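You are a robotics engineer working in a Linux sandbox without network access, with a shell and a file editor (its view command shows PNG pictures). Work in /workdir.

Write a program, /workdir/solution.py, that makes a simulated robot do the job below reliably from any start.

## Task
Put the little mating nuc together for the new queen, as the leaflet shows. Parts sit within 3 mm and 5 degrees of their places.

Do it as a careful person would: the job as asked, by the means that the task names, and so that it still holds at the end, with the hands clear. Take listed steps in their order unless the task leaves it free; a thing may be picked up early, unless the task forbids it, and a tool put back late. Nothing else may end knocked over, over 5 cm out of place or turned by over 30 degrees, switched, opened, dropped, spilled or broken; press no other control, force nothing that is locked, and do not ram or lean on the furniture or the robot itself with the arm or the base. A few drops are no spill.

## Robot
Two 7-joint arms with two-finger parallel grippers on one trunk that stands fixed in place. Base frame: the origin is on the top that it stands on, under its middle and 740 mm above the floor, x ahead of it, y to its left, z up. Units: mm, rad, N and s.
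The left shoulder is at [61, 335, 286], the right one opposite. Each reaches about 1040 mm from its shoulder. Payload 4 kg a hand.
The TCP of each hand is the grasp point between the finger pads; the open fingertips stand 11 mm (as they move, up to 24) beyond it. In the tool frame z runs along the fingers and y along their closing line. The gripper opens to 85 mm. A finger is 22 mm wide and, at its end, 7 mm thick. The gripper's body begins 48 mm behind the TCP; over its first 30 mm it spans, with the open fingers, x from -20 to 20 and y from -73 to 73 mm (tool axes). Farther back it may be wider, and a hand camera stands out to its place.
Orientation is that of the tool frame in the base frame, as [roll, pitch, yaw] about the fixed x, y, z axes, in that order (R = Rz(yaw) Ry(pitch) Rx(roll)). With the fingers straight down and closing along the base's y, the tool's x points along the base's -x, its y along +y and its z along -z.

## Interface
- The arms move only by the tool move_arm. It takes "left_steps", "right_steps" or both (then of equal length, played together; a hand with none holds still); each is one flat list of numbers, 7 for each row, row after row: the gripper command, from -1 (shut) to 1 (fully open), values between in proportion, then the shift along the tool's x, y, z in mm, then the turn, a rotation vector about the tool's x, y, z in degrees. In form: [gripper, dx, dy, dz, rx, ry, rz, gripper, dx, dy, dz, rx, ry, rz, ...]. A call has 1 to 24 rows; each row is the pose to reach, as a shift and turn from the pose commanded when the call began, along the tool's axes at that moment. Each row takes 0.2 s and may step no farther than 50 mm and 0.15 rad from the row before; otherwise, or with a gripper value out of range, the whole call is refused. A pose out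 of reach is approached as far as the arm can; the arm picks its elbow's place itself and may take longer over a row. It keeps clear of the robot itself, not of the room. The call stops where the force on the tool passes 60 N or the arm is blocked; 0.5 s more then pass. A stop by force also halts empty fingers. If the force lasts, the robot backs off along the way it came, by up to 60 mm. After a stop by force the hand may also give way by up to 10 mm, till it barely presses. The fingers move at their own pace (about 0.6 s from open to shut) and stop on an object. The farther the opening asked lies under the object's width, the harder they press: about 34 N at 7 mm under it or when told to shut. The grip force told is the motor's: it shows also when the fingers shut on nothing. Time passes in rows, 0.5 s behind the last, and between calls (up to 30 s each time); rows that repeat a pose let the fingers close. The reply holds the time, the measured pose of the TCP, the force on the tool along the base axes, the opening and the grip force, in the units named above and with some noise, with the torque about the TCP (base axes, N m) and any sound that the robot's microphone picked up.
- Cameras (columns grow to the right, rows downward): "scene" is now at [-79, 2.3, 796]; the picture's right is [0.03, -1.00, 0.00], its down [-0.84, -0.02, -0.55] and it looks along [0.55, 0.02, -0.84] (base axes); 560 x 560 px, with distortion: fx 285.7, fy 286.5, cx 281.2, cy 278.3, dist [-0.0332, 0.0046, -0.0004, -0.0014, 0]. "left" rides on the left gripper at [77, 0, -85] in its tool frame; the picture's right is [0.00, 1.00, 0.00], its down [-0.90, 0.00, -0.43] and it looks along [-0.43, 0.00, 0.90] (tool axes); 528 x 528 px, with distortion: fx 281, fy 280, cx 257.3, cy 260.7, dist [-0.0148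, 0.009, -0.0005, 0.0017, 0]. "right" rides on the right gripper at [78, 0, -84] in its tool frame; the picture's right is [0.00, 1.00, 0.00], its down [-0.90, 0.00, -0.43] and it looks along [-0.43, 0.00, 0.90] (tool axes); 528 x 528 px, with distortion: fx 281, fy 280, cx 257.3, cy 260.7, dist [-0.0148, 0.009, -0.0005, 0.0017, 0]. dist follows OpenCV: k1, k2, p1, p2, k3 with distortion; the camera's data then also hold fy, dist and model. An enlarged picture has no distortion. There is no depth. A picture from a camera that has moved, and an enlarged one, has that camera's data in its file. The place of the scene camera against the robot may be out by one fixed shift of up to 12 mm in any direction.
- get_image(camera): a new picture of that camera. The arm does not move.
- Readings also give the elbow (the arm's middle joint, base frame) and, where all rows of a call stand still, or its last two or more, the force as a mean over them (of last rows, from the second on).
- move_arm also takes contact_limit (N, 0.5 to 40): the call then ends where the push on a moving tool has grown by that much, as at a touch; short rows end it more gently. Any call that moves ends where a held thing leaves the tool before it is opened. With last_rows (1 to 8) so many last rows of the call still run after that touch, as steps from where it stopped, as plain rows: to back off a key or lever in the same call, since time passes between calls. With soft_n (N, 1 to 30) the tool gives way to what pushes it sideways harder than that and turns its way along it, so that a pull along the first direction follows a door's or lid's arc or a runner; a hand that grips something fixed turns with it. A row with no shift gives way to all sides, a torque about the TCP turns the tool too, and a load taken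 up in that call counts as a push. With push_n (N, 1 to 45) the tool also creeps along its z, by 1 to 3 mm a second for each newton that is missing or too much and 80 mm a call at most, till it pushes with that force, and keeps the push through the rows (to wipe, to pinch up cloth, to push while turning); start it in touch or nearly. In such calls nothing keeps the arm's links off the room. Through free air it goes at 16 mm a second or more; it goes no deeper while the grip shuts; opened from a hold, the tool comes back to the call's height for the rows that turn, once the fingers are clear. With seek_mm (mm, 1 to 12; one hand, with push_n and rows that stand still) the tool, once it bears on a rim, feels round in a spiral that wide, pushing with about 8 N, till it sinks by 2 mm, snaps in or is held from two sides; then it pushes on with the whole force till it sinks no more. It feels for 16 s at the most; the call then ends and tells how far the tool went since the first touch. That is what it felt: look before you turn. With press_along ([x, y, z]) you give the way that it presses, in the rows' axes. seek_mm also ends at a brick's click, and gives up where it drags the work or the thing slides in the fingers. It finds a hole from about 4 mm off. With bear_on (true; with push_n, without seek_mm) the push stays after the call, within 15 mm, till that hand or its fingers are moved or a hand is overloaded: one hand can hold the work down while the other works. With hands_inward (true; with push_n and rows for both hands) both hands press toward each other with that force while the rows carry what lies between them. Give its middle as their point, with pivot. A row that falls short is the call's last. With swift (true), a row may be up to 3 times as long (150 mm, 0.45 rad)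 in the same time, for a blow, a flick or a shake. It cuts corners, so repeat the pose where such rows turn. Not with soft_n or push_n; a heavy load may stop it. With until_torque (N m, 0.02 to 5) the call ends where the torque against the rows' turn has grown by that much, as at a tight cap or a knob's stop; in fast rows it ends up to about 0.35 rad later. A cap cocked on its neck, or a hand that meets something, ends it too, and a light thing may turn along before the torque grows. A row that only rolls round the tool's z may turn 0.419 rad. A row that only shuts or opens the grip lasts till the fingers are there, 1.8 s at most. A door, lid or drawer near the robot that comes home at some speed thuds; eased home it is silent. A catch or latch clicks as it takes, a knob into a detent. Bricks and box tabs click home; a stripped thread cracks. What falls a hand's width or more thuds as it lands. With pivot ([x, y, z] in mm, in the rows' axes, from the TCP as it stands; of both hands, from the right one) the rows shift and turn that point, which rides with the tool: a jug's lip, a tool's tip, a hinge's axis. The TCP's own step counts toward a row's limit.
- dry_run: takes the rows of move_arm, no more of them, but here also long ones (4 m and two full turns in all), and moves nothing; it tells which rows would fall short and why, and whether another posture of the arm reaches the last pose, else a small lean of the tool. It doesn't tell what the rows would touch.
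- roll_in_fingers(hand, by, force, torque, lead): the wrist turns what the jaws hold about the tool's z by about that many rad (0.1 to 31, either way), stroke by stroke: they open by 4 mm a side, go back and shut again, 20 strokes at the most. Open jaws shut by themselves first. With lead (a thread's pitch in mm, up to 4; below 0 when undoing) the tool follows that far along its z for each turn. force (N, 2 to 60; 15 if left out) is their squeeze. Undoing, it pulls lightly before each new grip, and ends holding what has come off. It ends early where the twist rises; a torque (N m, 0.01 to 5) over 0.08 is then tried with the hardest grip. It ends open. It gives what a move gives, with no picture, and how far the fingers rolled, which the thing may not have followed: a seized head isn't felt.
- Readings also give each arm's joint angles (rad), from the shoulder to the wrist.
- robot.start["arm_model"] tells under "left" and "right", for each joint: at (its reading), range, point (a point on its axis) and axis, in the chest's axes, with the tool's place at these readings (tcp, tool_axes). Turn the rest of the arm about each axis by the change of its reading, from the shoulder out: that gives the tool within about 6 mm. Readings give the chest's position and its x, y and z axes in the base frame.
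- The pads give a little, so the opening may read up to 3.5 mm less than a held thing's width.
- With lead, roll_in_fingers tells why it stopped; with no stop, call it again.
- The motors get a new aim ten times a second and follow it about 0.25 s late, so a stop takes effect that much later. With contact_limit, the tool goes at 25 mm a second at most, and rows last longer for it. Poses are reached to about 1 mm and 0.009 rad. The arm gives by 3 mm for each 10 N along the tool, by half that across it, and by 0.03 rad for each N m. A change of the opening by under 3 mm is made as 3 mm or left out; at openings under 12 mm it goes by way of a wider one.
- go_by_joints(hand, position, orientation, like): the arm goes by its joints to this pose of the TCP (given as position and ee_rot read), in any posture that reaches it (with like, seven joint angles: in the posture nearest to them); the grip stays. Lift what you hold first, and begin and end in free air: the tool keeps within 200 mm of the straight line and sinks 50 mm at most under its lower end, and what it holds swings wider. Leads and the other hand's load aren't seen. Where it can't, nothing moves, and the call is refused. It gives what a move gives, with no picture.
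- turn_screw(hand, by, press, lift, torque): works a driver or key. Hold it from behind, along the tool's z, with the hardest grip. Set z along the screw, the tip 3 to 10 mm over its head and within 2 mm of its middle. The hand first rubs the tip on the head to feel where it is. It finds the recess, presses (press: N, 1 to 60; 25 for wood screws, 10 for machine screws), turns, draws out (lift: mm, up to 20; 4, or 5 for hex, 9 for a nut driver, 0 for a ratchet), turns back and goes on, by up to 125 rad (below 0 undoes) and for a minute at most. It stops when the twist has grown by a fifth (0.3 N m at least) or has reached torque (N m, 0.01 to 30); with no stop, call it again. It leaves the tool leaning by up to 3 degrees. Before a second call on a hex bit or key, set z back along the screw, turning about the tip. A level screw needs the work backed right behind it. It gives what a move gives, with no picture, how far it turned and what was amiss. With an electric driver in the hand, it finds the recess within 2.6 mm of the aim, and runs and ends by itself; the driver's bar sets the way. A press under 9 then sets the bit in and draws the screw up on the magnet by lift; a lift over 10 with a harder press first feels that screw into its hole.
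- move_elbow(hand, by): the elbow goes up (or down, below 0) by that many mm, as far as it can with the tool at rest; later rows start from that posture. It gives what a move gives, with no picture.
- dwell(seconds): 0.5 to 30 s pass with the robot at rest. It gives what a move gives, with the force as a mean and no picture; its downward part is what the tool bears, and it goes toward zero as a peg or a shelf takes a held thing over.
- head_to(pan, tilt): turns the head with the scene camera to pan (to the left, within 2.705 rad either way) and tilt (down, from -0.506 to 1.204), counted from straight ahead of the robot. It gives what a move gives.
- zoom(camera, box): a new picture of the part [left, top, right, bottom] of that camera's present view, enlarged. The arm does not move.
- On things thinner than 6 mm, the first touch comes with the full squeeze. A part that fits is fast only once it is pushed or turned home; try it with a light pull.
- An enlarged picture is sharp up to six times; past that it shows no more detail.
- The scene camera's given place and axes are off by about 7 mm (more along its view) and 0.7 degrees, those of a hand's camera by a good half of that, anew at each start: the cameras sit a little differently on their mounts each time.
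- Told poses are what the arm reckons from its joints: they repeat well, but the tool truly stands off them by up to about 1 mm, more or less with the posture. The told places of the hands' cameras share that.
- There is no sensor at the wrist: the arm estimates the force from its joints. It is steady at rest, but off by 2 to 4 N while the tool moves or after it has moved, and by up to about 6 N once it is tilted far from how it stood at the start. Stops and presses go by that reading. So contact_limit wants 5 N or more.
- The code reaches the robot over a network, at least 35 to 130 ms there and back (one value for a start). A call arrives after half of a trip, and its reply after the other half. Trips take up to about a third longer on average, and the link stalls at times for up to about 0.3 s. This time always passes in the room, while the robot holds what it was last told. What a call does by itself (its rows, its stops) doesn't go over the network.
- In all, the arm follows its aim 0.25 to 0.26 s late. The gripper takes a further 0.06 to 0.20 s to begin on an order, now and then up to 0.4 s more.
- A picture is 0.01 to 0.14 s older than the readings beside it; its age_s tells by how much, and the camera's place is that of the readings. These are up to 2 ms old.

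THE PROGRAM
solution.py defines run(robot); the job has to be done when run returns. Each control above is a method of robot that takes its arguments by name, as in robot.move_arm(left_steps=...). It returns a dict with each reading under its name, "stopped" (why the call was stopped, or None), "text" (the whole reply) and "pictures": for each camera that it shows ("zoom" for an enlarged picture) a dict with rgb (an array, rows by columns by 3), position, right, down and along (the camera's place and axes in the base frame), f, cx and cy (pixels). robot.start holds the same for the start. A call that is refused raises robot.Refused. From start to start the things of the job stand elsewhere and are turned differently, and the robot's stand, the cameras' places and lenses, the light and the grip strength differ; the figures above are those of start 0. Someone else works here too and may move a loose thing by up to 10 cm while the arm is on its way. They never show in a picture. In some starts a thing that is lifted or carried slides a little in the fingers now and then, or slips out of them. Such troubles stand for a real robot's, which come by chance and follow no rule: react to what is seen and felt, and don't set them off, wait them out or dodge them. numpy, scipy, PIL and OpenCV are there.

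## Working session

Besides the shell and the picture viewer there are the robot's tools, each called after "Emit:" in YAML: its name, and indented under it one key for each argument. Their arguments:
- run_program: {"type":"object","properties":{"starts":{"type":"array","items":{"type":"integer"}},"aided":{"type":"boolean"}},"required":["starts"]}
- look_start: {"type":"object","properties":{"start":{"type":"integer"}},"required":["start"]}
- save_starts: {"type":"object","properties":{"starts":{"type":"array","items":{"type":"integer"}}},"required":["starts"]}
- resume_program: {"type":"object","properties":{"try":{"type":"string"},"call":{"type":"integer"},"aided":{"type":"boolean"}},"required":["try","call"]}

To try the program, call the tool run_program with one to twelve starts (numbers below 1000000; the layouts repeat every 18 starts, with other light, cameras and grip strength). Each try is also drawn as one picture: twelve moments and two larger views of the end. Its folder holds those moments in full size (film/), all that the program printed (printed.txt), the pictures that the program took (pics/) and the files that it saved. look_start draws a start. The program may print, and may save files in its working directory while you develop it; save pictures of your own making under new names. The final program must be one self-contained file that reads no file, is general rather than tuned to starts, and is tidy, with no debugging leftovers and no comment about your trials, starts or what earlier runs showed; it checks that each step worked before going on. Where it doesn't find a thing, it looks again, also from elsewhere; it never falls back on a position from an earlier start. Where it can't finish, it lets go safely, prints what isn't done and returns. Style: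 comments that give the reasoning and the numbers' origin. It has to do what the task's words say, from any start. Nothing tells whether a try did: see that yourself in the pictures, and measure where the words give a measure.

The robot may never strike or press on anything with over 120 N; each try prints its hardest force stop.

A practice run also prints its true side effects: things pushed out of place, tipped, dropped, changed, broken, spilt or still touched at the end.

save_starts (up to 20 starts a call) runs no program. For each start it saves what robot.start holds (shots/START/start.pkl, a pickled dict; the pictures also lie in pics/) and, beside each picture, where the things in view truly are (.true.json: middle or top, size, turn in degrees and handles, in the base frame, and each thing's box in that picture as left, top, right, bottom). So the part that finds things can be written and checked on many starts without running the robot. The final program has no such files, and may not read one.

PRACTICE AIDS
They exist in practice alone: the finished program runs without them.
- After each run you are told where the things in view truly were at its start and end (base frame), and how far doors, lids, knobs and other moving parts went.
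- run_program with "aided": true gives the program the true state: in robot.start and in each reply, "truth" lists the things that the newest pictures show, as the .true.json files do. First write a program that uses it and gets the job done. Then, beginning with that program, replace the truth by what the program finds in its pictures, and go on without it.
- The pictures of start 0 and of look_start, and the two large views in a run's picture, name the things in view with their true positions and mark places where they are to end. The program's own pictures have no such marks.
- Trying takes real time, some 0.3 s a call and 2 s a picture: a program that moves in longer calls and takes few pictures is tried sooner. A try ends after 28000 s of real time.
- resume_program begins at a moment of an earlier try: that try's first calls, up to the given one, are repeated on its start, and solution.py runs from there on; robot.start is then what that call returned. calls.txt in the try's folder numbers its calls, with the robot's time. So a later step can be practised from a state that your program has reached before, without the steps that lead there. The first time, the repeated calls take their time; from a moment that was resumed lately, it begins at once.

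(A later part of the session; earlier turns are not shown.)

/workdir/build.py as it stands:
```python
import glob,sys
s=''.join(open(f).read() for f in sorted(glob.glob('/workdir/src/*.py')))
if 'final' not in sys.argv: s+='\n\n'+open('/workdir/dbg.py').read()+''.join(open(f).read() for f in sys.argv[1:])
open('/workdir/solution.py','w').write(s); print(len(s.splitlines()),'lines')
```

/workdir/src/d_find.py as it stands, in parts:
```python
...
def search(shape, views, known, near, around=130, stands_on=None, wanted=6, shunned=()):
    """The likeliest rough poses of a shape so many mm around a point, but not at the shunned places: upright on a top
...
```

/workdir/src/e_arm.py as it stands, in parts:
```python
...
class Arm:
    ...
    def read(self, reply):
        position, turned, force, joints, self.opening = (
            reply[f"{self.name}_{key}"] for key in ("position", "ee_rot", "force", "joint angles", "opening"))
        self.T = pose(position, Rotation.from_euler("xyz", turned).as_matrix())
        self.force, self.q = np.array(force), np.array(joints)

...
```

Emit:
run_program:
  starts: [110,111,112,113,114,116,117,118,119,120,121,123]

```text
start 110: the program ran to its end; ended at 769 s after 396 calls; force stops 0; side effects: none; picture: runs/026_start110/film.png
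truly, at the start (base frame, mm): nuc body middle [421.0, 95.0, 63.0], turned 56.0 degrees; queen excluder middle [277.0, -275.0, 52.0], turned 45.0 degrees; fondant feeder middle [211.0, -122.0, 46.0], turned -136.0 degrees; comb frame middle [400.0, -152.0, 48.0], turned 45.0 degrees; comb frame middle [359.0, -193.0, 48.0], turned 45.0 degrees; comb frame middle [317.0, -234.0, 48.0], turned 45.0 degrees; entrance slide middle [329.0, -67.0, 12.0], turned 145.0 degrees; vent slide middle [503.0, -47.0, 17.0], turned 159.0 degrees; crown board middle [727.0, 157.0, 28.0], turned 45.0 degrees; cell plug middle [564.0, 7.0, 19.0], turned 46.0 degrees; feed hole cork middle [639.0, 23.0, 33.0], turned 45.0 degrees; nuc roof middle [610.0, 274.0, 36.0], turned 45.0 degrees; nuc leaflet middle [234.0, 256.0, 133.0], turned 43.0 degrees; nuc board middle [470.0, 25.0, 16.0], turned 45.0 degrees
truly, at the end (base frame, mm): nuc body middle [422.0, 95.0, 63.0], turned 56.0 degrees; fondant feeder middle [453.0, 148.0, 58.0], turned -124.0 degrees; comb frame middle [379.0, 37.0, 67.0], turned 56.0 degrees; entrance slide middle [459.0, 11.0, 54.0], turned 56.0 degrees; vent slide middle [513.0, 91.0, 54.0], turned 56.0 degrees; crown board middle [419.0, 97.0, 117.0], turned 56.0 degrees; cell plug middle [408.0, 82.0, 109.0], turned 170.0 degrees; nuc roof middle [419.0, 98.0, 133.0], turned 56.0 degrees; nuc leaflet middle [234.0, 256.0, 133.0], turned 43.0 degrees; red t-shirt middle [599.0, 554.0, 32.0], its own corners (two of the hem, then the upper outer ends) [[659.0, 502.0, 1.0], [601.0, 546.0, 1.0], [634.0, 659.0, 1.0], [584.0, 461.0, 1.0]], the middle of its top edge [556.0, 629.0, 5.0], 20% lying open
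The queen excluder is in.
The feeder is in.
The comb frame is in.
The comb frame is in.
The comb frame is in.
The vent slide is in.
The entrance slide is in.
The crown board is in.
The cork is in.
Trying again: the cell plug has left the fingers
Trying again: the cell plug can't be put in as it was held
The cell plug is in.
The roof is in.
The nuc is put together.

start 111: the program ran to its end; ended at 477 s after 302 calls; force stops 0; side effects: none; picture: runs/026_start111/film.png
truly, at the start (base frame, mm): nuc body middle [386.0, -45.0, 63.0], turned 157.0 degrees; queen excluder middle [699.0, -218.0, 52.0], turned 135.0 degrees; fondant feeder middle [517.0, -254.0, 46.0], turned -25.0 degrees; comb frame middle [576.0, -95.0, 48.0], turned 135.0 degrees; comb frame middle [617.0, -136.0, 48.0], turned 135.0 degrees; comb frame middle [658.0, -177.0, 48.0], turned 135.0 degrees; entrance slide middle [579.0, 22.0, 13.0], turned 84.0 degrees; vent slide middle [503.0, 51.0, 46.0], turned 135.0 degrees; crown board middle [267.0, 232.0, 28.0], turned 135.0 degrees; cell plug middle [449.0, 96.0, 28.0], turned 135.0 degrees; feed hole cork middle [401.0, 144.0, 33.0], turned 135.0 degrees; nuc roof middle [150.0, 115.0, 36.0], turned 135.0 degrees; nuc leaflet middle [197.0, -228.0, 133.0], turned 136.0 degrees; nuc board middle [400.0, -25.0, 16.0], turned 135.0 degrees
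truly, at the end (base frame, mm): nuc body middle [386.0, -45.0, 63.0], turned 157.0 degrees; queen excluder middle [360.0, -38.0, 64.0], turned 157.0 degrees; fondant feeder middle [326.0, -23.0, 58.0], turned -22.0 degrees; comb frame middle [451.0, -76.0, 67.0], turned -23.0 degrees; comb frame middle [418.0, -62.0, 67.0], turned 158.0 degrees; comb frame middle [385.0, -48.0, 67.0], turned 157.0 degrees; entrance slide middle [460.0, 8.0, 54.0], turned 157.0 degrees; vent slide middle [371.0, 45.0, 54.0], turned 157.0 degrees; crown board middle [384.0, -48.0, 117.0], turned 158.0 degrees; cell plug middle [401.0, -56.0, 109.0], turned 128.0 degrees; feed hole cork middle [327.0, -24.0, 114.0], turned 127.0 degrees; nuc roof middle [384.0, -47.0, 133.0], turned 158.0 degrees; nuc leaflet middle [197.0, -228.0, 133.0], turned 136.0 degrees
The queen excluder is in.
The feeder is in.
The comb frame is in.
The comb frame is in.
The comb frame is in.
The vent slide is in.
The entrance slide is in.
The crown board is in.
The cork is in.
The cell plug is in.
The roof is in.
The nuc is put together.

start 112: the program ran to its end; ended at 626 s after 374 calls; force stops 0; side effects: none; picture: runs/026_start112/film.png
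truly, at the start (base frame, mm): nuc body middle [442.0, 76.0, 63.0], turned 45.0 degrees; queen excluder middle [283.0, -257.0, 52.0], turned 45.0 degrees; fondant feeder middle [189.0, -154.0, 46.0], turned 100.0 degrees; comb frame middle [405.0, -134.0, 48.0], turned 45.0 degrees; comb frame middle [364.0, -175.0, 48.0], turned 45.0 degrees; comb frame middle [323.0, -216.0, 48.0], turned 45.0 degrees; entrance slide middle [426.0, -241.0, 7.0], turned 12.0 degrees; vent slide middle [512.0, -21.0, 12.0], turned -10.0 degrees; crown board middle [730.0, 177.0, 28.0], turned 45.0 degrees; cell plug middle [560.0, 18.0, 26.0], turned -86.0 degrees; feed hole cork middle [643.0, 43.0, 33.0], turned 45.0 degrees; nuc roof middle [612.0, 294.0, 36.0], turned 45.0 degrees; nuc board middle [474.0, 43.0, 16.0], turned 45.0 degrees; nuc leaflet middle [223.0, 230.0, 133.0], turned 51.0 degrees
truly, at the end (base frame, mm): nuc body middle [442.0, 76.0, 63.0], turned 45.0 degrees; fondant feeder middle [483.0, 122.0, 58.0], turned 45.0 degrees; comb frame middle [389.0, 28.0, 67.0], turned 45.0 degrees; comb frame middle [413.0, 53.0, 67.0], turned 45.0 degrees; comb frame middle [439.0, 78.0, 67.0], turned 45.0 degrees; entrance slide middle [463.0, -13.0, 54.0], turned 45.0 degrees; vent slide middle [531.0, 56.0, 54.0], turned 45.0 degrees; crown board middle [439.0, 78.0, 117.0], turned 45.0 degrees; cell plug middle [427.0, 65.0, 109.0], turned -99.0 degrees; feed hole cork middle [484.0, 123.0, 114.0], turned 34.0 degrees; nuc roof middle [440.0, 79.0, 133.0], turned 46.0 degrees; red t-shirt middle [599.0, 554.0, 32.0], its own corners (two of the hem, then the upper outer ends) [[659.0, 502.0, 1.0], [601.0, 546.0, 1.0], [634.0, 659.0, 1.0], [584.0, 461.0, 1.0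]], the middle of its top edge [556.0, 629.0, 5.0], 20% lying open; nuc leaflet middle [223.0, 230.0, 133.0], turned 51.0 degrees
The queen excluder is in.
The feeder is in.
The comb frame is in.
Trying again: the comb frame has left the fingers
The comb frame is in.
The comb frame is in.
The vent slide is in.
Trying again: there is no way to the entrance slide's place
Trying again: the left hand did not arrive: it fell short
Trying again: the entrance slide can't be put in as it was held
The entrance slide is in.
The crown board is in.
The cork is in.
The cell plug is in.
The roof is in.
The nuc is put together.

start 113: the program ran to its end; ended at 491 s after 302 calls; force stops 0; side effects: none; picture: runs/026_start113/film.png
truly, at the start (base frame, mm): nuc body middle [438.0, 57.0, 63.0], turned 45.0 degrees; queen excluder middle [277.0, -275.0, 52.0], turned 45.0 degrees; fondant feeder middle [139.0, -83.0, 46.0], turned 38.0 degrees; comb frame middle [400.0, -152.0, 48.0], turned 45.0 degrees; comb frame middle [359.0, -193.0, 48.0], turned 45.0 degrees; comb frame middle [317.0, -234.0, 48.0], turned 45.0 degrees; entrance slide middle [346.0, -344.0, 7.0], turned 112.0 degrees; vent slide middle [503.0, -33.0, 18.0], turned 51.0 degrees; crown board middle [727.0, 157.0, 28.0], turned 45.0 degrees; cell plug middle [590.0, -25.0, 28.0], turned 45.0 degrees; feed hole cork middle [639.0, 23.0, 33.0], turned 45.0 degrees; nuc roof middle [610.0, 274.0, 36.0], turned 45.0 degrees; nuc board middle [470.0, 25.0, 16.0], turned 45.0 degrees; nuc leaflet middle [267.0, 280.0, 133.0], turned 52.0 degrees
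truly, at the end (base frame, mm): nuc body middle [438.0, 57.0, 63.0], turned 45.0 degrees; comb frame middle [384.0, 9.0, 67.0], turned 45.0 degrees; comb frame middle [410.0, 35.0, 67.0], turned 45.0 degrees; comb frame middle [435.0, 60.0, 67.0], turned 45.0 degrees; entrance slide middle [459.0, -31.0, 54.0], turned 45.0 degrees; vent slide middle [526.0, 36.0, 54.0], turned 45.0 degrees; crown board middle [436.0, 60.0, 117.0], turned 45.0 degrees; cell plug middle [422.0, 47.0, 109.0], turned 44.0 degrees; feed hole cork middle [480.0, 106.0, 114.0], turned 45.0 degrees; nuc roof middle [435.0, 59.0, 133.0], turned 45.0 degrees; nuc leaflet middle [267.0, 280.0, 133.0], turned 52.0 degrees; red t-shirt middle [599.0, 554.0, 32.0], its own corners (two of the hem, then the upper outer ends) [[659.0, 502.0, 1.0], [601.0, 546.0, 1.0], [634.0, 659.0, 1.0], [584.0, 461.0, 1.0]], the middle of its top edge [556.0, 629.0, 5.0], 20% lying open
The queen excluder is in.
The feeder is in.
The comb frame is in.
The comb frame is in.
The comb frame is in.
The vent slide is in.
The entrance slide is in.
The crown board is in.
The cork is in.
The cell plug is in.
The roof is in.
The nuc is put together.

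start 114: the program ran to its end; ended at 512 s after 323 calls; force stops 0; side effects: none; picture: runs/026_start114/film.png
truly, at the start (base frame, mm): nuc body middle [450.0, 55.0, 63.0], turned 47.0 degrees; queen excluder middle [303.0, -283.0, 52.0], turned 47.0 degrees; fondant feeder middle [186.0, -152.0, 46.0], turned 33.0 degrees; comb frame middle [421.0, -156.0, 48.0], turned 47.0 degrees; comb frame middle [382.0, -198.0, 48.0], turned 47.0 degrees; comb frame middle [342.0, -241.0, 48.0], turned 47.0 degrees; entrance slide middle [339.0, -89.0, 12.0], turned 23.0 degrees; vent slide middle [489.0, -63.0, 15.0], turned 6.0 degrees; crown board middle [735.0, 167.0, 28.0], turned 47.0 degrees; cell plug middle [544.0, -46.0, 26.0], turned -27.0 degrees; feed hole cork middle [652.0, 29.0, 33.0], turned 47.0 degrees; nuc roof middle [668.0, 324.0, 36.0], turned -128.0 degrees; nuc leaflet middle [217.0, 205.0, 133.0], turned 40.0 degrees; nuc board middle [484.0, 24.0, 16.0], turned 47.0 degrees
truly, at the end (base frame, mm): nuc body middle [450.0, 55.0, 63.0], turned 47.0 degrees; comb frame middle [399.0, 5.0, 67.0], turned 47.0 degrees; comb frame middle [423.0, 31.0, 67.0], turned 47.0 degrees; entrance slide middle [475.0, -33.0, 54.0], turned 47.0 degrees; vent slide middle [540.0, 38.0, 54.0], turned 47.0 degrees; crown board middle [447.0, 57.0, 117.0], turned 47.0 degrees; cell plug middle [436.0, 45.0, 109.0], turned -13.0 degrees; feed hole cork middle [490.0, 104.0, 114.0], turned 47.0 degrees; nuc roof middle [448.0, 56.0, 133.0], turned -132.0 degrees; red t-shirt middle [599.0, 554.0, 32.0], its own corners (two of the hem, then the upper outer ends) [[658.0, 502.0, 1.0], [601.0, 546.0, 1.0], [634.0, 659.0, 1.0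], [584.0, 461.0, 1.0]], the middle of its top edge [556.0, 629.0, 5.0], 20% lying open; nuc leaflet middle [217.0, 205.0, 133.0], turned 40.0 degrees
The queen excluder is in.
The feeder is in.
The comb frame is in.
The comb frame is in.
The comb frame is in.
The vent slide is in.
The entrance slide is in.
The crown board is in.
The cork is in.
The cell plug is in.
The roof is in.
The nuc is put together.

start 116: the program ran to its end; ended at 695 s after 391 calls; force stops 0; side effects: none; picture: runs/026_start116/film.png
truly, at the start (base frame, mm): nuc body middle [438.0, 57.0, 63.0], turned 45.0 degrees; queen excluder middle [277.0, -275.0, 52.0], turned 45.0 degrees; fondant feeder middle [166.0, -129.0, 46.0], turned -53.0 degrees; comb frame middle [400.0, -152.0, 48.0], turned 45.0 degrees; comb frame middle [359.0, -193.0, 48.0], turned 45.0 degrees; comb frame middle [317.0, -234.0, 48.0], turned 45.0 degrees; entrance slide middle [484.0, -188.0, 7.0], turned 103.0 degrees; vent slide middle [498.0, -64.0, 20.0], turned 165.0 degrees; crown board middle [727.0, 157.0, 28.0], turned 45.0 degrees; cell plug middle [537.0, -6.0, 26.0], turned 170.0 degrees; feed hole cork middle [639.0, 23.0, 33.0], turned 45.0 degrees; nuc roof middle [610.0, 274.0, 36.0], turned 45.0 degrees; nuc leaflet middle [196.0, 209.0, 133.0], turned 38.0 degrees; nuc board middle [470.0, 25.0, 16.0], turned 45.0 degrees
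truly, at the end (base frame, mm): nuc body middle [437.0, 56.0, 63.0], turned 45.0 degrees; fondant feeder middle [478.0, 103.0, 58.0], turned -134.0 degrees; comb frame middle [383.0, 8.0, 67.0], turned 45.0 degrees; comb frame middle [408.0, 34.0, 67.0], turned 45.0 degrees; entrance slide middle [458.0, -33.0, 54.0], turned 45.0 degrees; vent slide middle [526.0, 35.0, 54.0], turned 45.0 degrees; crown board middle [436.0, 59.0, 117.0], turned 45.0 degrees; cell plug middle [422.0, 46.0, 109.0], turned 58.0 degrees; feed hole cork middle [480.0, 104.0, 114.0], turned 10.0 degrees; nuc roof middle [434.0, 59.0, 133.0], turned 45.0 degrees; red t-shirt middle [599.0, 554.0, 32.0], its own corners (two of the hem, then the upper outer ends) [[659.0, 502.0, 1.0], [601.0, 546.0, 1.0], [634.0, 659.0, 1.0], [584.0, 461.0, 1.0]], the middle of its top edge [556.0, 629.0, 5.0], 20% lying open; nuc leaflet middle [196.0, 209.0, 133.0], turned 38.0 degrees
The queen excluder is in.
The feeder is in.
The comb frame is in.
The comb frame is in.
The comb frame is in.
Trying again: the vent slide is not where it was
Trying again: the vent slide can't be put in as it was held
The vent slide is in.
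The entrance slide is in.
The crown board is in.
The cork is in.
Trying again: the cell plug is not where it was
The cell plug is in.
The roof is in.
The nuc is put together.

start 117: the program ran to its end; ended at 539 s after 322 calls; force stops 0; side effects: none; picture: runs/026_start117/film.png
truly, at the start (base frame, mm): nuc body middle [419.0, 100.0, 63.0], turned 90.0 degrees; queen excluder middle [540.0, -248.0, 52.0], turned 90.0 degrees; fondant feeder middle [374.0, -213.0, 46.0], turned -172.0 degrees; comb frame middle [540.0, -75.0, 48.0], turned 90.0 degrees; comb frame middle [540.0, -133.0, 48.0], turned 90.0 degrees; comb frame middle [540.0, -191.0, 48.0], turned 90.0 degrees; entrance slide middle [424.0, -85.0, 12.0], turned -71.0 degrees; vent slide middle [538.0, 108.0, 12.0], turned 2.0 degrees; crown board middle [553.0, 375.0, 28.0], turned 90.0 degrees; cell plug middle [520.0, 168.0, 26.0], turned -38.0 degrees; feed hole cork middle [585.0, 218.0, 33.0], turned 90.0 degrees; nuc roof middle [395.0, 382.0, 36.0], turned 93.0 degrees; nuc board middle [465.0, 100.0, 16.0], turned 90.0 degrees; nuc leaflet middle [178.0, 19.0, 133.0], turned 86.0 degrees
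truly, at the end (base frame, mm): nuc body middle [419.0, 100.0, 63.0], turned 90.0 degrees; comb frame middle [415.0, 28.0, 67.0], turned 90.0 degrees; vent slide middle [497.0, 149.0, 54.0], turned 90.0 degrees; crown board middle [416.0, 100.0, 117.0], turned 90.0 degrees; cell plug middle [416.0, 82.0, 109.0], turned -33.0 degrees; feed hole cork middle [416.0, 163.0, 114.0], turned 91.0 degrees; nuc roof middle [416.0, 99.0, 133.0], turned 90.0 degrees; red t-shirt middle [182.0, 566.0, 32.0], its own corners (two of the hem, then the upper outer ends) [[261.0, 570.0, 1.0], [189.0, 562.0, 1.0], [133.0, 664.0, 1.0], [237.0, 489.0, 1.0]], the middle of its top edge [98.0, 588.0, 5.0], 20% lying open
The queen excluder is in.
The feeder is in.
The comb frame is in.
The comb frame is in.
The comb frame is in.
The vent slide is in.
The entrance slide is in.
The crown board is in.
The cork is in.
The cell plug is in.
The roof is in.
The nuc is put together.

start 118: the program ran to its end; ended at 473 s after 298 calls; force stops 0; side effects: none; picture: runs/026_start118/film.png
truly, at the start (base frame, mm): nuc body middle [438.0, 57.0, 63.0], turned 45.0 degrees; queen excluder middle [277.0, -275.0, 52.0], turned 45.0 degrees; fondant feeder middle [167.0, -34.0, 44.0], turned 49.0 degrees; comb frame middle [400.0, -152.0, 48.0], turned 45.0 degrees; comb frame middle [359.0, -193.0, 48.0], turned 45.0 degrees; comb frame middle [318.0, -234.0, 48.0], turned 45.0 degrees; entrance slide middle [327.0, -106.0, 12.0], turned -49.0 degrees; vent slide middle [545.0, -79.0, 46.0], turned 45.0 degrees; crown board middle [727.0, 157.0, 28.0], turned 45.0 degrees; cell plug middle [549.0, 1.0, 26.0], turned -12.0 degrees; feed hole cork middle [639.0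, 23.0, 33.0], turned 45.0 degrees; nuc roof middle [609.0, 274.0, 36.0], turned 45.0 degrees; nuc leaflet middle [281.0, 246.0, 133.0], turned 45.0 degrees; nuc board middle [470.0, 25.0, 16.0], turned 45.0 degrees
truly, at the end (base frame, mm): nuc body middle [440.0, 58.0, 63.0], turned 45.0 degrees; fondant feeder middle [482.0, 105.0, 58.0], turned -134.0 degrees; comb frame middle [385.0, 11.0, 67.0], turned 44.0 degrees; comb frame middle [411.0, 36.0, 67.0], turned 45.0 degrees; entrance slide middle [460.0, -31.0, 54.0], turned 45.0 degrees; vent slide middle [528.0, 36.0, 54.0], turned 45.0 degrees; crown board middle [437.0, 60.0, 117.0], turned 45.0 degrees; cell plug middle [423.0, 48.0, 109.0], turned -21.0 degrees; feed hole cork middle [482.0, 104.0, 114.0], turned 45.0 degrees; nuc roof middle [438.0, 60.0, 133.0], turned 45.0 degrees; nuc leaflet middle [281.0, 246.0, 133.0], turned 45.0 degrees; red t-shirt middle [599.0, 554.0, 32.0], its own corners (two of the hem, then the upper outer ends) [[658.0, 502.0, 1.0], [601.0, 546.0, 1.0], [634.0, 659.0, 1.0], [584.0, 461.0, 1.0]], the middle of its top edge [556.0, 629.0, 5.0], 20% lying open
The queen excluder is in.
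Trying again: the feeder is not where it was
The feeder is in.
The comb frame is in.
The comb frame is in.
The comb frame is in.
The vent slide is in.
The entrance slide is in.
The crown board is in.
The cork is in.
The cell plug is in.
The roof is in.
The nuc is put together.

start 119: the program ran to its end; ended at 1447 s after 695 calls; force stops 0; side effects: nuc entrance on the floor; picture: runs/026_start119/film.png
truly, at the start (base frame, mm): nuc body middle [411.0, 34.0, 63.0], turned -54.0 degrees; queen excluder middle [277.0, -275.0, 52.0], turned 45.0 degrees; fondant feeder middle [160.0, -81.0, 46.0], turned 13.0 degrees; comb frame middle [400.0, -152.0, 48.0], turned 45.0 degrees; comb frame middle [359.0, -193.0, 48.0], turned 45.0 degrees; comb frame middle [318.0, -234.0, 48.0], turned 45.0 degrees; entrance slide middle [585.0, -75.0, 16.0], turned 59.0 degrees; vent slide middle [534.0, 97.0, 12.0], turned 89.0 degrees; crown board middle [727.0, 157.0, 28.0], turned 45.0 degrees; cell plug middle [590.0, -25.0, 28.0], turned 45.0 degrees; feed hole cork middle [639.0, 23.0, 33.0], turned 45.0 degrees; nuc roof middle [609.0, 274.0, 36.0], turned 45.0 degrees; nuc board middle [470.0, 25.0, 16.0], turned 45.0 degrees; nuc leaflet middle [293.0, 302.0, 133.0], turned 52.0 degrees
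truly, at the end (base frame, mm): nuc body middle [411.0, 34.0, 63.0], turned -54.0 degrees; queen excluder middle [430.0, 16.0, 64.0], turned 126.0 degrees; fondant feeder middle [452.0, -14.0, 58.0], turned -54.0 degrees; comb frame middle [373.0, 95.0, 67.0], turned 126.0 degrees; comb frame middle [393.0, 66.0, 67.0], turned 126.0 degrees; comb frame middle [414.0, 36.0, 67.0], turned 127.0 degrees; entrance slide middle [259.0, -820.0, -728.0], turned -107.0 degrees; vent slide middle [377.0, -50.0, 54.0], turned -54.0 degrees; crown board middle [727.0, 157.0, 28.0], turned 45.0 degrees; cell plug middle [590.0, -25.0, 28.0], turned 45.0 degrees; feed hole cork middle [639.0, 23.0, 33.0], turned 45.0 degrees; nuc roof middle [609.0, 274.0, 36.0], turned 45.0 degrees; nuc leaflet middle [293.0, 302.0, 133.0], turned 52.0 degrees; red t-shirt middle [599.0, 554.0, 32.0], its own corners (two of the hem, then the upper outer ends) [[658.0, 502.0, 1.0], [601.0, 546.0, 1.0], [634.0, 659.0, 1.0], [584.0, 461.0, 1.0]], the middle of its top edge [556.0, 629.0, 5.0], 20% lying open
The queen excluder is in.
The feeder is in.
The comb frame is in.
The comb frame is in.
The comb frame is in.
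The vent slide is in.
Trying again: the entrance slide has left the fingers
Trying again: the entrance slide is nowhere to be seen
Trying again: the entrance slide is nowhere to be seen
Trying again: the entrance slide is nowhere to be seen
Trying again: the entrance slide is nowhere to be seen
Trying again: the entrance slide is nowhere to be seen
Trying again: the entrance slide is nowhere to be seen
Trying again: the entrance slide is nowhere to be seen
Trying again: the entrance slide is nowhere to be seen
Trying again: the entrance slide is nowhere to be seen
Trying again: the entrance slide is nowhere to be seen
Trying again: the entrance slide is nowhere to be seen
Trying again: the entrance slide is nowhere to be seen
Trying again: the entrance slide is nowhere to be seen
Trying again: the entrance slide is nowhere to be seen
Trying again: the entrance slide is nowhere to be seen
Trying again: the entrance slide is nowhere to be seen
Not done: entrance slide, crown board, cork, cell plug, roof

start 120: the program ran to its end; ended at 512 s after 306 calls; force stops 0; side effects: none; picture: runs/026_start120/film.png
truly, at the start (base frame, mm): nuc body middle [423.0, 66.0, 63.0], turned -178.0 degrees; queen excluder middle [551.0, -243.0, 52.0], turned 91.0 degrees; fondant feeder middle [387.0, -212.0, 46.0], turned -113.0 degrees; comb frame middle [547.0, -70.0, 48.0], turned 91.0 degrees; comb frame middle [549.0, -128.0, 48.0], turned 91.0 degrees; comb frame middle [550.0, -186.0, 48.0], turned 91.0 degrees; entrance slide middle [438.0, -96.0, 12.0], turned 153.0 degrees; vent slide middle [432.0, 193.0, 12.0], turned -82.0 degrees; crown board middle [551.0, 381.0, 28.0], turned 91.0 degrees; cell plug middle [565.0, 171.0, 26.0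], turned -74.0 degrees; feed hole cork middle [586.0, 224.0, 33.0], turned 91.0 degrees; nuc roof middle [385.0, 377.0, 36.0], turned 91.0 degrees; nuc board middle [469.0, 104.0, 16.0], turned 91.0 degrees; nuc leaflet middle [169.0, 58.0, 133.0], turned 91.0 degrees
truly, at the end (base frame, mm): nuc body middle [423.0, 66.0, 63.0], turned -178.0 degrees; queen excluder middle [397.0, 60.0, 64.0], turned 2.0 degrees; fondant feeder middle [359.0, 59.0, 58.0], turned -178.0 degrees; comb frame middle [495.0, 65.0, 67.0], turned 2.0 degrees; comb frame middle [459.0, 64.0, 67.0], turned 2.0 degrees; comb frame middle [423.0, 62.0, 67.0], turned 2.0 degrees; entrance slide middle [468.0, 145.0, 54.0], turned -178.0 degrees; vent slide middle [372.0, 142.0, 54.0], turned -178.0 degrees; crown board middle [422.0, 63.0, 117.0], turned -178.0 degrees; cell plug middle [439.0, 64.0, 109.0], turned -81.0 degrees; feed hole cork middle [359.0, 61.0, 114.0], turned 92.0 degrees; nuc roof middle [423.0, 60.0, 133.0], turned 2.0 degrees; red t-shirt middle [182.0, 566.0, 32.0], its own corners (two of the hem, then the upper outer ends) [[261.0, 570.0, 1.0], [189.0, 562.0, 1.0], [133.0, 664.0, 1.0], [237.0, 489.0, 1.0]], the middle of its top edge [98.0, 588.0, 5.0], 20% lying open
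The queen excluder is in.
The feeder is in.
The comb frame is in.
The comb frame is in.
The comb frame is in.
The vent slide is in.
The entrance slide is in.
The crown board is in.
The cork is in.
The cell plug is in.
The roof is in.
The nuc is put together.

start 121: the program ran to its end; ended at 562 s after 354 calls; force stops 0; side effects: none; picture: runs/026_start121/film.png
truly, at the start (base frame, mm): nuc body middle [419.0, 88.0, 63.0], turned 48.0 degrees; queen excluder middle [289.0, -264.0, 52.0], turned 46.0 degrees; fondant feeder middle [146.0, -56.0, 44.0], turned -50.0 degrees; comb frame middle [409.0, -139.0, 48.0], turned 46.0 degrees; comb frame middle [369.0, -181.0, 48.0], turned 46.0 degrees; comb frame middle [329.0, -223.0, 48.0], turned 46.0 degrees; entrance slide middle [594.0, -38.0, 21.0], turned 104.0 degrees; vent slide middle [509.0, -38.0, 21.0], turned -175.0 degrees; crown board middle [731.0, 176.0, 28.0], turned 46.0 degrees; cell plug middle [567.0, 1.0, 26.0], turned -47.0 degrees; feed hole cork middle [645.0, 41.0, 33.0], turned 46.0 degrees; nuc roof middle [612.0, 291.0, 36.0], turned 46.0 degrees; nuc leaflet middle [256.0, 244.0, 133.0], turned 42.0 degrees; nuc board middle [477.0, 39.0, 16.0], turned 46.0 degrees; red t-shirt middle [599.0, 554.0, 32.0], its own corners (two of the hem, then the upper outer ends) [[658.0, 502.0, 1.0], [601.0, 546.0, 1.0], [634.0, 659.0, 1.0], [584.0, 461.0, 1.0]], the middle of its top edge [556.0, 629.0, 5.0], 20% lying open
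truly, at the end (base frame, mm): nuc body middle [419.0, 89.0, 63.0], turned 48.0 degrees; entrance slide middle [444.0, 1.0, 54.0], turned 48.0 degrees; vent slide middle [508.0, 72.0, 54.0], turned 48.0 degrees; crown board middle [415.0, 91.0, 117.0], turned 48.0 degrees; cell plug middle [404.0, 78.0, 109.0], turned -38.0 degrees; feed hole cork middle [458.0, 137.0, 114.0], turned 46.0 degrees; nuc roof middle [416.0, 90.0, 133.0], turned 48.0 degrees; nuc leaflet middle [256.0, 244.0, 133.0], turned 42.0 degrees; red t-shirt middle [599.0, 554.0, 32.0], its own corners (two of the hem, then the upper outer ends) [[658.0, 502.0, 1.0], [601.0, 546.0, 1.0], [634.0, 659.0, 1.0], [584.0, 461.0, 1.0]], the middle of its top edge [556.0, 629.0, 5.0], 20% lying open
The queen excluder is in.
Trying again: the feeder has left the fingers
The feeder is in.
The comb frame is in.
The comb frame is in.
The comb frame is in.
The vent slide is in.
The entrance slide is in.
The crown board is in.
The cork is in.
The cell plug is in.
The roof is in.
The nuc is put together.

start 123: the program ran to its end; ended at 503 s after 311 calls; force stops 0; side effects: none; picture: runs/026_start123/film.png
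truly, at the start (base frame, mm): nuc body middle [461.0, 59.0, 63.0], turned -148.0 degrees; queen excluder middle [277.0, -275.0, 52.0], turned 45.0 degrees; fondant feeder middle [179.0, -71.0, 46.0], turned 36.0 degrees; comb frame middle [400.0, -152.0, 48.0], turned 45.0 degrees; comb frame middle [359.0, -193.0, 48.0], turned 45.0 degrees; comb frame middle [317.0, -234.0, 48.0], turned 45.0 degrees; entrance slide middle [505.0, -171.0, 12.0], turned -48.0 degrees; vent slide middle [545.0, -79.0, 46.0], turned 45.0 degrees; crown board middle [727.0, 157.0, 28.0], turned 45.0 degrees; cell plug middle [590.0, -25.0, 28.0], turned 45.0 degrees; feed hole cork middle [639.0, 23.0, 33.0], turned 45.0 degrees; nuc roof middle [610.0, 274.0, 36.0], turned 45.0 degrees; nuc leaflet middle [284.0, 284.0, 133.0], turned 38.0 degrees; nuc board middle [470.0, 25.0, 16.0], turned 45.0 degrees
truly, at the end (base frame, mm): nuc body middle [461.0, 60.0, 63.0], turned -148.0 degrees; comb frame middle [524.0, 94.0, 67.0], turned 32.0 degrees; comb frame middle [494.0, 75.0, 67.0], turned 32.0 degrees; entrance slide middle [460.0, 151.0, 54.0], turned -148.0 degrees; vent slide middle [379.0, 99.0, 54.0], turned -148.0 degrees; crown board middle [462.0, 56.0, 117.0], turned -148.0 degrees; cell plug middle [477.0, 66.0, 109.0], turned -12.0 degrees; feed hole cork middle [404.0, 17.0, 114.0], turned 31.0 degrees; nuc roof middle [463.0, 55.0, 133.0], turned 32.0 degrees; nuc leaflet middle [284.0, 284.0, 133.0], turned 38.0 degrees; red t-shirt middle [599.0, 554.0, 32.0], its own corners (two of the hem, then the upper outer ends) [[659.0, 502.0, 1.0], [601.0, 546.0, 1.0], [634.0, 659.0, 1.0], [584.0, 461.0, 1.0]], the middle of its top edge [556.0, 629.0, 5.0],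 20% lying open
The queen excluder is in.
The feeder is in.
The comb frame is in.
The comb frame is in.
The comb frame is in.
The vent slide is in.
The entrance slide is in.
The crown board is in.
The cork is in.
The cell plug is in.
The roof is in.
The nuc is put together.
```

```bash
cd /workdir; export OMP_NUM_THREADS=1 OPENBLAS_NUM_THREADS=1; python lg.py 026_start119 6 60 all full | cut -c1-230; cat slips.py; python slips.py 2>&1 | tail -40
```

```text
entrance slide
#208 t355 r travel<go_and_see n=43 (575.0 -95.7 165.9|179.7 16.6 -120.0) err [-0.5 0.7 -0.7] 0.35 F [ 0.4 -1.2 0.6] o85.2  v75r
#211 t365 r travel<go_and_see n=39 (525.2 -76.3 155.3|179.7 31.5 179.6) err [ 0. 1.3 -0.4] 0.34 F [-0.1 -1. 0.1] o85.2  v76r
#213 t369 r travel<go_and_see n=16 (582.6 -78.7 168.7|179.8 6.7 59.7) err [ 0.3 -0.2 0.4] 0.40 F [ 0.9 -1. -0.1] o85.2  v77r
 best entrance slide inspect 0.73 0.73 0.41 0.40 (554.5 -56.7 31.9|97.9 -0.1 59.5)
 best entrance slide inspect 0.73 0.56 0.48 0.40 (554.6 -56.7 31.9|98.0 -0.2 59.6)
 best entrance slide inspect 0.73 0.56 0.48 0.40 (554.6 -56.7 31.9|98.0 -0.2 59.6)
== plan entrance slide right w 48 64 cost 2.0 (0.0 17.4 42.0|90.0 -90.0 0.0) lean 8 3.8s
#215 t377 r travel<reach_for n=12 (599.0 -83.2 97.5|-179.9 8.2 -30.2) err [ 0. -0.1 -0.4] 0.34 F [-0.1 -0.9 0.7] o64.0  v78r 0.74 d0.5 (554.5 -56.5 31.7|97.5 -0.2 59.5) inbody (159.3 56.8 21.7|97.5 0.1 113.2)
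#217 t379 r close_on n=2 (594.3 -79.9 64.8|-179.7 7.8 -30.5) err [-0.4 0.5 -0.6] 0.38 F [ 0. -1.3 1.5] o64.0 
#218 t380 r feel_to n=5 (592.0 -80.1 43.8|-180.0 7.5 -30.6) err [-0.4 -1.1 0.3] 0.41 F [ 0.7 -1.7 0.6] o64.0 
#219 t381 r feel_to n=1 (593.2 -78.9 43.7|-179.6 7.8 -30.5) err [0.8 0.1 0.2] 0.08 F [ 0.4 -1.4 0.1] o64.0 
#220 t382 r jaws n=1 (593.0 -78.0 44.1|-179.6 7.8 -30.5) err [-0.2 0.9 0.4] 0.00 F [ 0.2 -1.4 0.1] o48.0 
#221 t384 r feel_to n=3 (593.0 -78.1 57.9|-179.6 7.8 -30.5) err [ 0. -0.1 -1.2] 0.00 F [-0.2 -0.3 -0.3] o48.0 
#222 t385 r travel n=1 (592.2 -78.4 75.4|-179.6 7.8 -30.5) err [-0.8 -0.4 0.3] 0.00 F [1.1 0. 0.2] o48.0  v79r 0.64 d0.8 slid (-0.6 0.0 1.2|0.0 0.3 -0.1) inbody (158.2 56.9 52.5|97.5 -0.1 113.2)
#224 t388 r travel n=21 (589.4 -58.6 186.3|-173.6 8.4 -17.7) err [ 29.4 -180.2 -59. ] 115.84 F [ 0.2 -1.4 -0.5] o17.6 STOP exc
!!!! Trouble('the entrance slide has left the fingers')

import glob,re
for f in sorted(glob.glob('runs/0*/log.txt')):
    if f[5:8]<'008': continue
    L=open(f).read().split('\n'); 
    for i,l in enumerate(L):
        if 'has left the fingers' in l and not any('DROP' in x for x in L[i-4:i]):
            mv=[x for x in L[max(0,i-12):i] if re.match(r'#\d+ t\d+',x)]
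            if len(mv)<2: continue
            a=mv[-1].split(); prev=[m for m in mv[:-1] if m.split()[2]==a[2]]
            z=lambda m: re.search(r'\(\S+ \S+ ([-\d.]+)\|',m).group(1)
            # time since the grip
            g=[x for x in L[:i] if re.match(r'#\d+ t\d+ . jaws<close_on',x)]
            tg=int(g[-1].split()[1][1:]) if g else 0
            print(f[5:-8],l[18:-24],a[2],a[3][:40],a[4],'z',z(prev[-1]) if prev else '?',z(mv[-1]),'t since grip',int(mv[-2].split()[1][1:])-tg,int(a[1][1:])-tg)
009_start32 roo l travel<insert n=11 z 95.2 195.3 t since grip 2 3
010_start19 comb fram r travel<insert n=10 z 128.6 231.2 t since grip 2 5
010_start27 comb fram l feel_to<pick n=4 z 103.9 119.2 t since grip 0 1
010_start27 entrance slid l travel<insert n=12 z 250.7 231.0 t since grip 5 8
010_start33 queen exclude l rise_to<seat_part<insert n=10 z 126.8 221.1 t since grip 71 74
010_start43 comb fram r feel_to<pick n=4 z 102.2 117.5 t since grip 0 2
011_start44 comb fram r travel<insert n=10 z 128.6 230.5 t since grip 2 4
011_start50 comb fram r feel_to<pick n=3 z 104.1 119.6 t since grip 0 1
011_start50 comb fram r feel_to<pick n=3 z 62.5 77.3 t since grip 0 2
015_start54 comb fram l feel_to<pick n=3 z 104.3 119.7 t since grip 0 1
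015_start55 comb fram r travel<insert n=8 z 130.6 231.8 t since grip 3 6
015_start62 queen exclude l feel_to<pick n=3 z 110.2 125.7 t since grip 0 1
015_start62 feede l travel<insert n=15 z 117.7 220.2 t since grip 2 4
015_start65 queen exclude l travel<insert n=15 z 142.4 239.8 t since grip 2 6
019_start69 comb fram r feel_to<pick n=3 z 99.7 114.8 t since grip 0 2
019_start70 comb fram r feel_to<pick n=3 z 103.8 119.4 t since grip 0 1
019_start70 comb fram r travel<park<free_arm_for<inspect n=12 z 232.1 311.3 t since grip 113 115
019_start70 comb fram r travel<insert n=18 z 140.9 215.8 t since grip 2 4
019_start71 comb fram r travel<pick<make_room n=1 z 121.0 132.6 t since grip 1 2
023_start77 feede l travel<pick n=1 z 107.7 119.1 t since grip 1 2
023_start79 queen exclude r travel<insert n=13 z 137.1 239.2 t since grip 2 5
023_start79 comb fram r feel_to<lower<try_entry<seat_part n=17 z 234.0 184.5 t since grip 6 9
023_start81 queen exclude r travel<insert n=13 z 137.4 239.1 t since grip 2 4
023_start81 vent slid l travel<set_down<hand_over n=17 z 75.3 84.5 t since grip 3 5
023_start81 entrance slid r park<plan_or_tidy<hand_over n=7 z 58.2 370.3 t since grip 2 9
024_start88 queen exclude r travel<insert n=15 z 136.6 238.0 t since grip 3 5
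024_start88 feede r travel<insert n=43 z 118.2 218.0 t since grip 2 4
024_start88 comb fram r feel_to<pick n=3 z 102.9 118.6 t since grip 0 2
024_start88 comb fram l feel_to<pick n=3 z 98.8 114.3 t since grip 0 2
024_start88 roo l travel<insert n=15 z 97.8 206.0 t since grip 2 4
024_start92 roo l travel<insert n=10 z 97.1 107.6 t since grip 2 3
025_start101 queen exclude l travel<insert n=15 z 136.9 237.6 t since grip 2 4
025_start103 comb fram r feel_to<lower<try_entry<seat_part n=4 z 149.8 140.2 t since grip 11 12
025_start103 comb fram r travel<insert n=10 z 130.8 231.5 t since grip 2 5
025_start104 comb fram l travel<pick n=1 z 114.6 116.8 t since grip 1 1
025_start96 cor l feel_to<seat_part<insert n=2 z 182.9 187.2 t since grip 8 10
026_start110 cell plu l travel<hand_over n=32 z 65.1 195.1 t since grip 2 7
026_start112 comb fram r feel_to<pick n=3 z 104.6 119.3 t since grip 0 2
026_start119 entrance slid r travel<hand_over n=21 z 75.4 186.3 t since grip 3 6
026_start121 feede l travel<insert n=15 z 116.2 225.0 t since grip 2 3
```

```bash
cd /workdir; cat drop2.py; cat nd2.py; cat runs/026_start119/calls.txt | sed -n '222,226p' | cut -c1-300; python - <<'E'
import glob,re,numpy as np
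for f in sorted(glob.glob('runs/0*/log.txt')):
    if f[5:8]<'008': continue
    L=open(f).read().split('\n')
    for i,l in enumerate(L):
        if 'slide has left the fingers' in l:
            forced=any('DROP' in x for x in L[i-4:i]); name=l[18:-24]+'e'
            mv=[x for x in L[max(0,i-12):i] if re.match(r'#\d+ t\d+',x)]
            p=np.array(re.search(r'\((\S+) (\S+) ([-\d.]+)\|',mv[-1]).groups(),float)
            found=None
            for k in L[i+1:]:
                m=re.match(r'   best %s inspect\S* ([\d.]+).*\((\S+) (\S+) ([-\d.]+)\|'%name,k)
                if m and float(m[1])>.35: found=np.array(m.groups()[1:],float); break
            w=[x for x in L[:i] if 'jaws<close_on' in x][-1]
            print(f[5:-8],name,'forced' if forced else 'NATURAL',mv[-1].split()[3][:22],p.round(),re.search(r' o([\d.]+)',w)[1],None if found is None else np.linalg.norm((found-p)[:2]).round())
E
```

```text
# ---- practice-only: let parts fall while they are carried, mostly near the nuc, to try the recovery
_CAP[0] = 1300; _D = {}
@_wrap(Watch, "survey")
def _survey2(old, self):
    old(self)
    rng = np.random.default_rng(int(self.robot.start["pictures"]["scene"]["rgb"].astype(np.int64).sum() % 1000003))
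    del self.steps[_LAST:]
    _D.update({p: rng.random() ** _POW for st in self.steps[_FIRST:] for p in st if rng.random() < _P})
    print("drops", [(k.name[:5], round(v, 2)) for k, v in _D.items()])
@_wrap(Cell, "travel")
def _travel(old, self, arm, goal, rows=None):
    part = self.load(arm)
    if part in _D and rows is not None and _who().split("<")[0] == "insert":
        k = max(min(int(_D.pop(part) * len(rows)), len(rows) - 1), len(rows) - 17, 0)
        k > 3 and self.play(arm, rows[:k - 3])
        some = rows[max(k - 3, 0):k + 2]; some += [some[-1]] * 2; steps = []
        for i, row in enumerate(some):
            M = inv(arm.T) @ row
            steps += [float(x) for x in (min(arm.opening + 8, 85) / 42.5 - 1 if i >= min(k, 3) - 1 else -1, *M[:3, 3], *np.degrees(rotvec(M)))]
        _log("   DROP", part.name, _f(inv(self.body.T) @ rows[k] @ part.T))
        reply = self.robot.move_arm(**{arm.name + "_steps": steps}); arm.read(reply)
        self.play(arm, [arm.T])
        rows = rows[k + 2:] or [rows[-1]]
    return old(self, arm, goal, rows)
_FIRST, _LAST, _P, _POW = 3, 7, 0.5, 0.5; _CAP[0] = 1500
222 385.4 s move_arm
223 385.5 s zoom
224 387.9 s move_arm
225 389.1 s move_arm
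226 389.2 s zoom
009_start31 entrance slide NATURAL travel<set_down<hand_o [ 125. -133.  166.] 74.0 36.0
010_start27 entrance slide NATURAL travel<insert [527.  42. 231.] 13.9 73.0
010_start28 entrance slide forced hand_over [ 326. -107.  169.] 48.0 57.0
010_start33 vent slide forced insert [549. -82. 220.] 14.0 4.0
010_start33 entrance slide forced hand_over [ 514. -177.  178.] 48.0 None
010_start35 entrance slide forced hand_over [ 595. -125.  182.] 48.1 56.0
010_start40 entrance slide forced hand_over [ 424. -230.  131.] 48.3 None
010_start41 vent slide forced hand_over [506. -46. 177.] 47.9 24.0
010_start41 entrance slide forced hand_over [ 370. -327.  177.] 47.9 58.0
010_start43 vent slide forced set_down<hand_over [547.   9. 176.] 74.8 60.0
010_start43 entrance slide forced insert [568. -79. 221.] 13.9 20.0
011_start44 entrance slide forced hand_over [ 496. -192.  172.] 48.0 None
011_start48 entrance slide forced hand_over [ 434. -106.   98.] 48.0 39.0
023_start76 vent slide forced insert [553. -82. 253.] 14.0 None
023_start77 entrance slide forced insert [524. -93. 243.] 14.0 None
023_start79 vent slide forced insert [541.  33. 246.] 14.0 None
023_start80 vent slide forced insert [536.   9. 225.] 14.0 135.0
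023_start81 vent slide forced insert [552.   5. 254.] 14.0 224.0
023_start81 vent slide NATURAL travel<set_down<hand_o [563. 207.  84.] 73.9 49.0
023_start81 entrance slide forced insert [521.  -4. 229.] 14.0 20.0
023_start81 entrance slide NATURAL park<plan_or_tidy<hand [ 396. -206.  370.] 48.7 58.0
023_start82 vent slide forced insert [548. -82. 221.] 14.0 27.0
023_start83 entrance slide forced insert [336.  36. 222.] 14.1 37.0
026_start119 entrance slide NATURAL travel<hand_over [589. -59. 186.] 48.0 None
```

```bash
cd /workdir && ls && wc -l src/*.py solution.py && ls tries 2>/dev/null | tail -15
```

```text
bak_024
bak_025
body.pkl
build.py
c1.py
c2.py
c3.py
c4.py
c5.py
cal1.pkl
cal13.pkl
cal2.pkl
cal4.pkl
cal7.pkl
cases.pk
chk.py
col.pkl
data.py
dbg.py
dev.py
dimfit.py
drop.py
drop2.py
e1.py
e2.py
ed.py
evr.py
evs.py
evs_a_0.pk
evs_old_0.pk
evs_src_0.pk
lg.py
lib0.py
lib1.py
m.png
m1.png
mkcases.py
mkres.py
mont.py
mos.py
nd.py
nd2.py
nd3.py
ov.py
ov1.py
p1.py
p10.py
p2.py
p3.py
p4.py
p5.py
p6.py
p7.py
p8.py
p9.py
pics
q1.py
q10.py
q11.py
q12.py
q13.py
q14.py
q15.py
q16.py
q17.py
q18.py
q19.py
q2.py
q20.py
q21.py
q22.py
q23.py
q24.py
q25.py
q26.py
q27.py
q28.py
q29.py
q3.py
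q30.py
q31.py
q32.py
q4.py
q5.py
q6.py
q7.py
q8.py
q9.py
rect.py
res.py
ri.py
rp.py
rs.py
rs2.py
rs3.py
runs
shots
sim.py
slips.py
solution.py
src
st.py
start0
t1.py
t10.py
t11.py
t12.py
t2.py
t20.py
t21.py
t22.py
t23.py
t24.py
t25.py
t26.py
t3.py
t4.py
t5.py
t6.py
t7.py
t8.py
t9.py
tab.py
var_a.py
x1.py
    19 src/00_head.py
   253 src/a_geo.py
   131 src/b_parts.py
   288 src/c_view.py
   203 src/d_find.py
    99 src/e_arm.py
   147 src/f_grips.py
   263 src/g_cell.py
   275 src/h_watch.py
   602 src/i_job.py
  2391 solution.py
  4671 total
```

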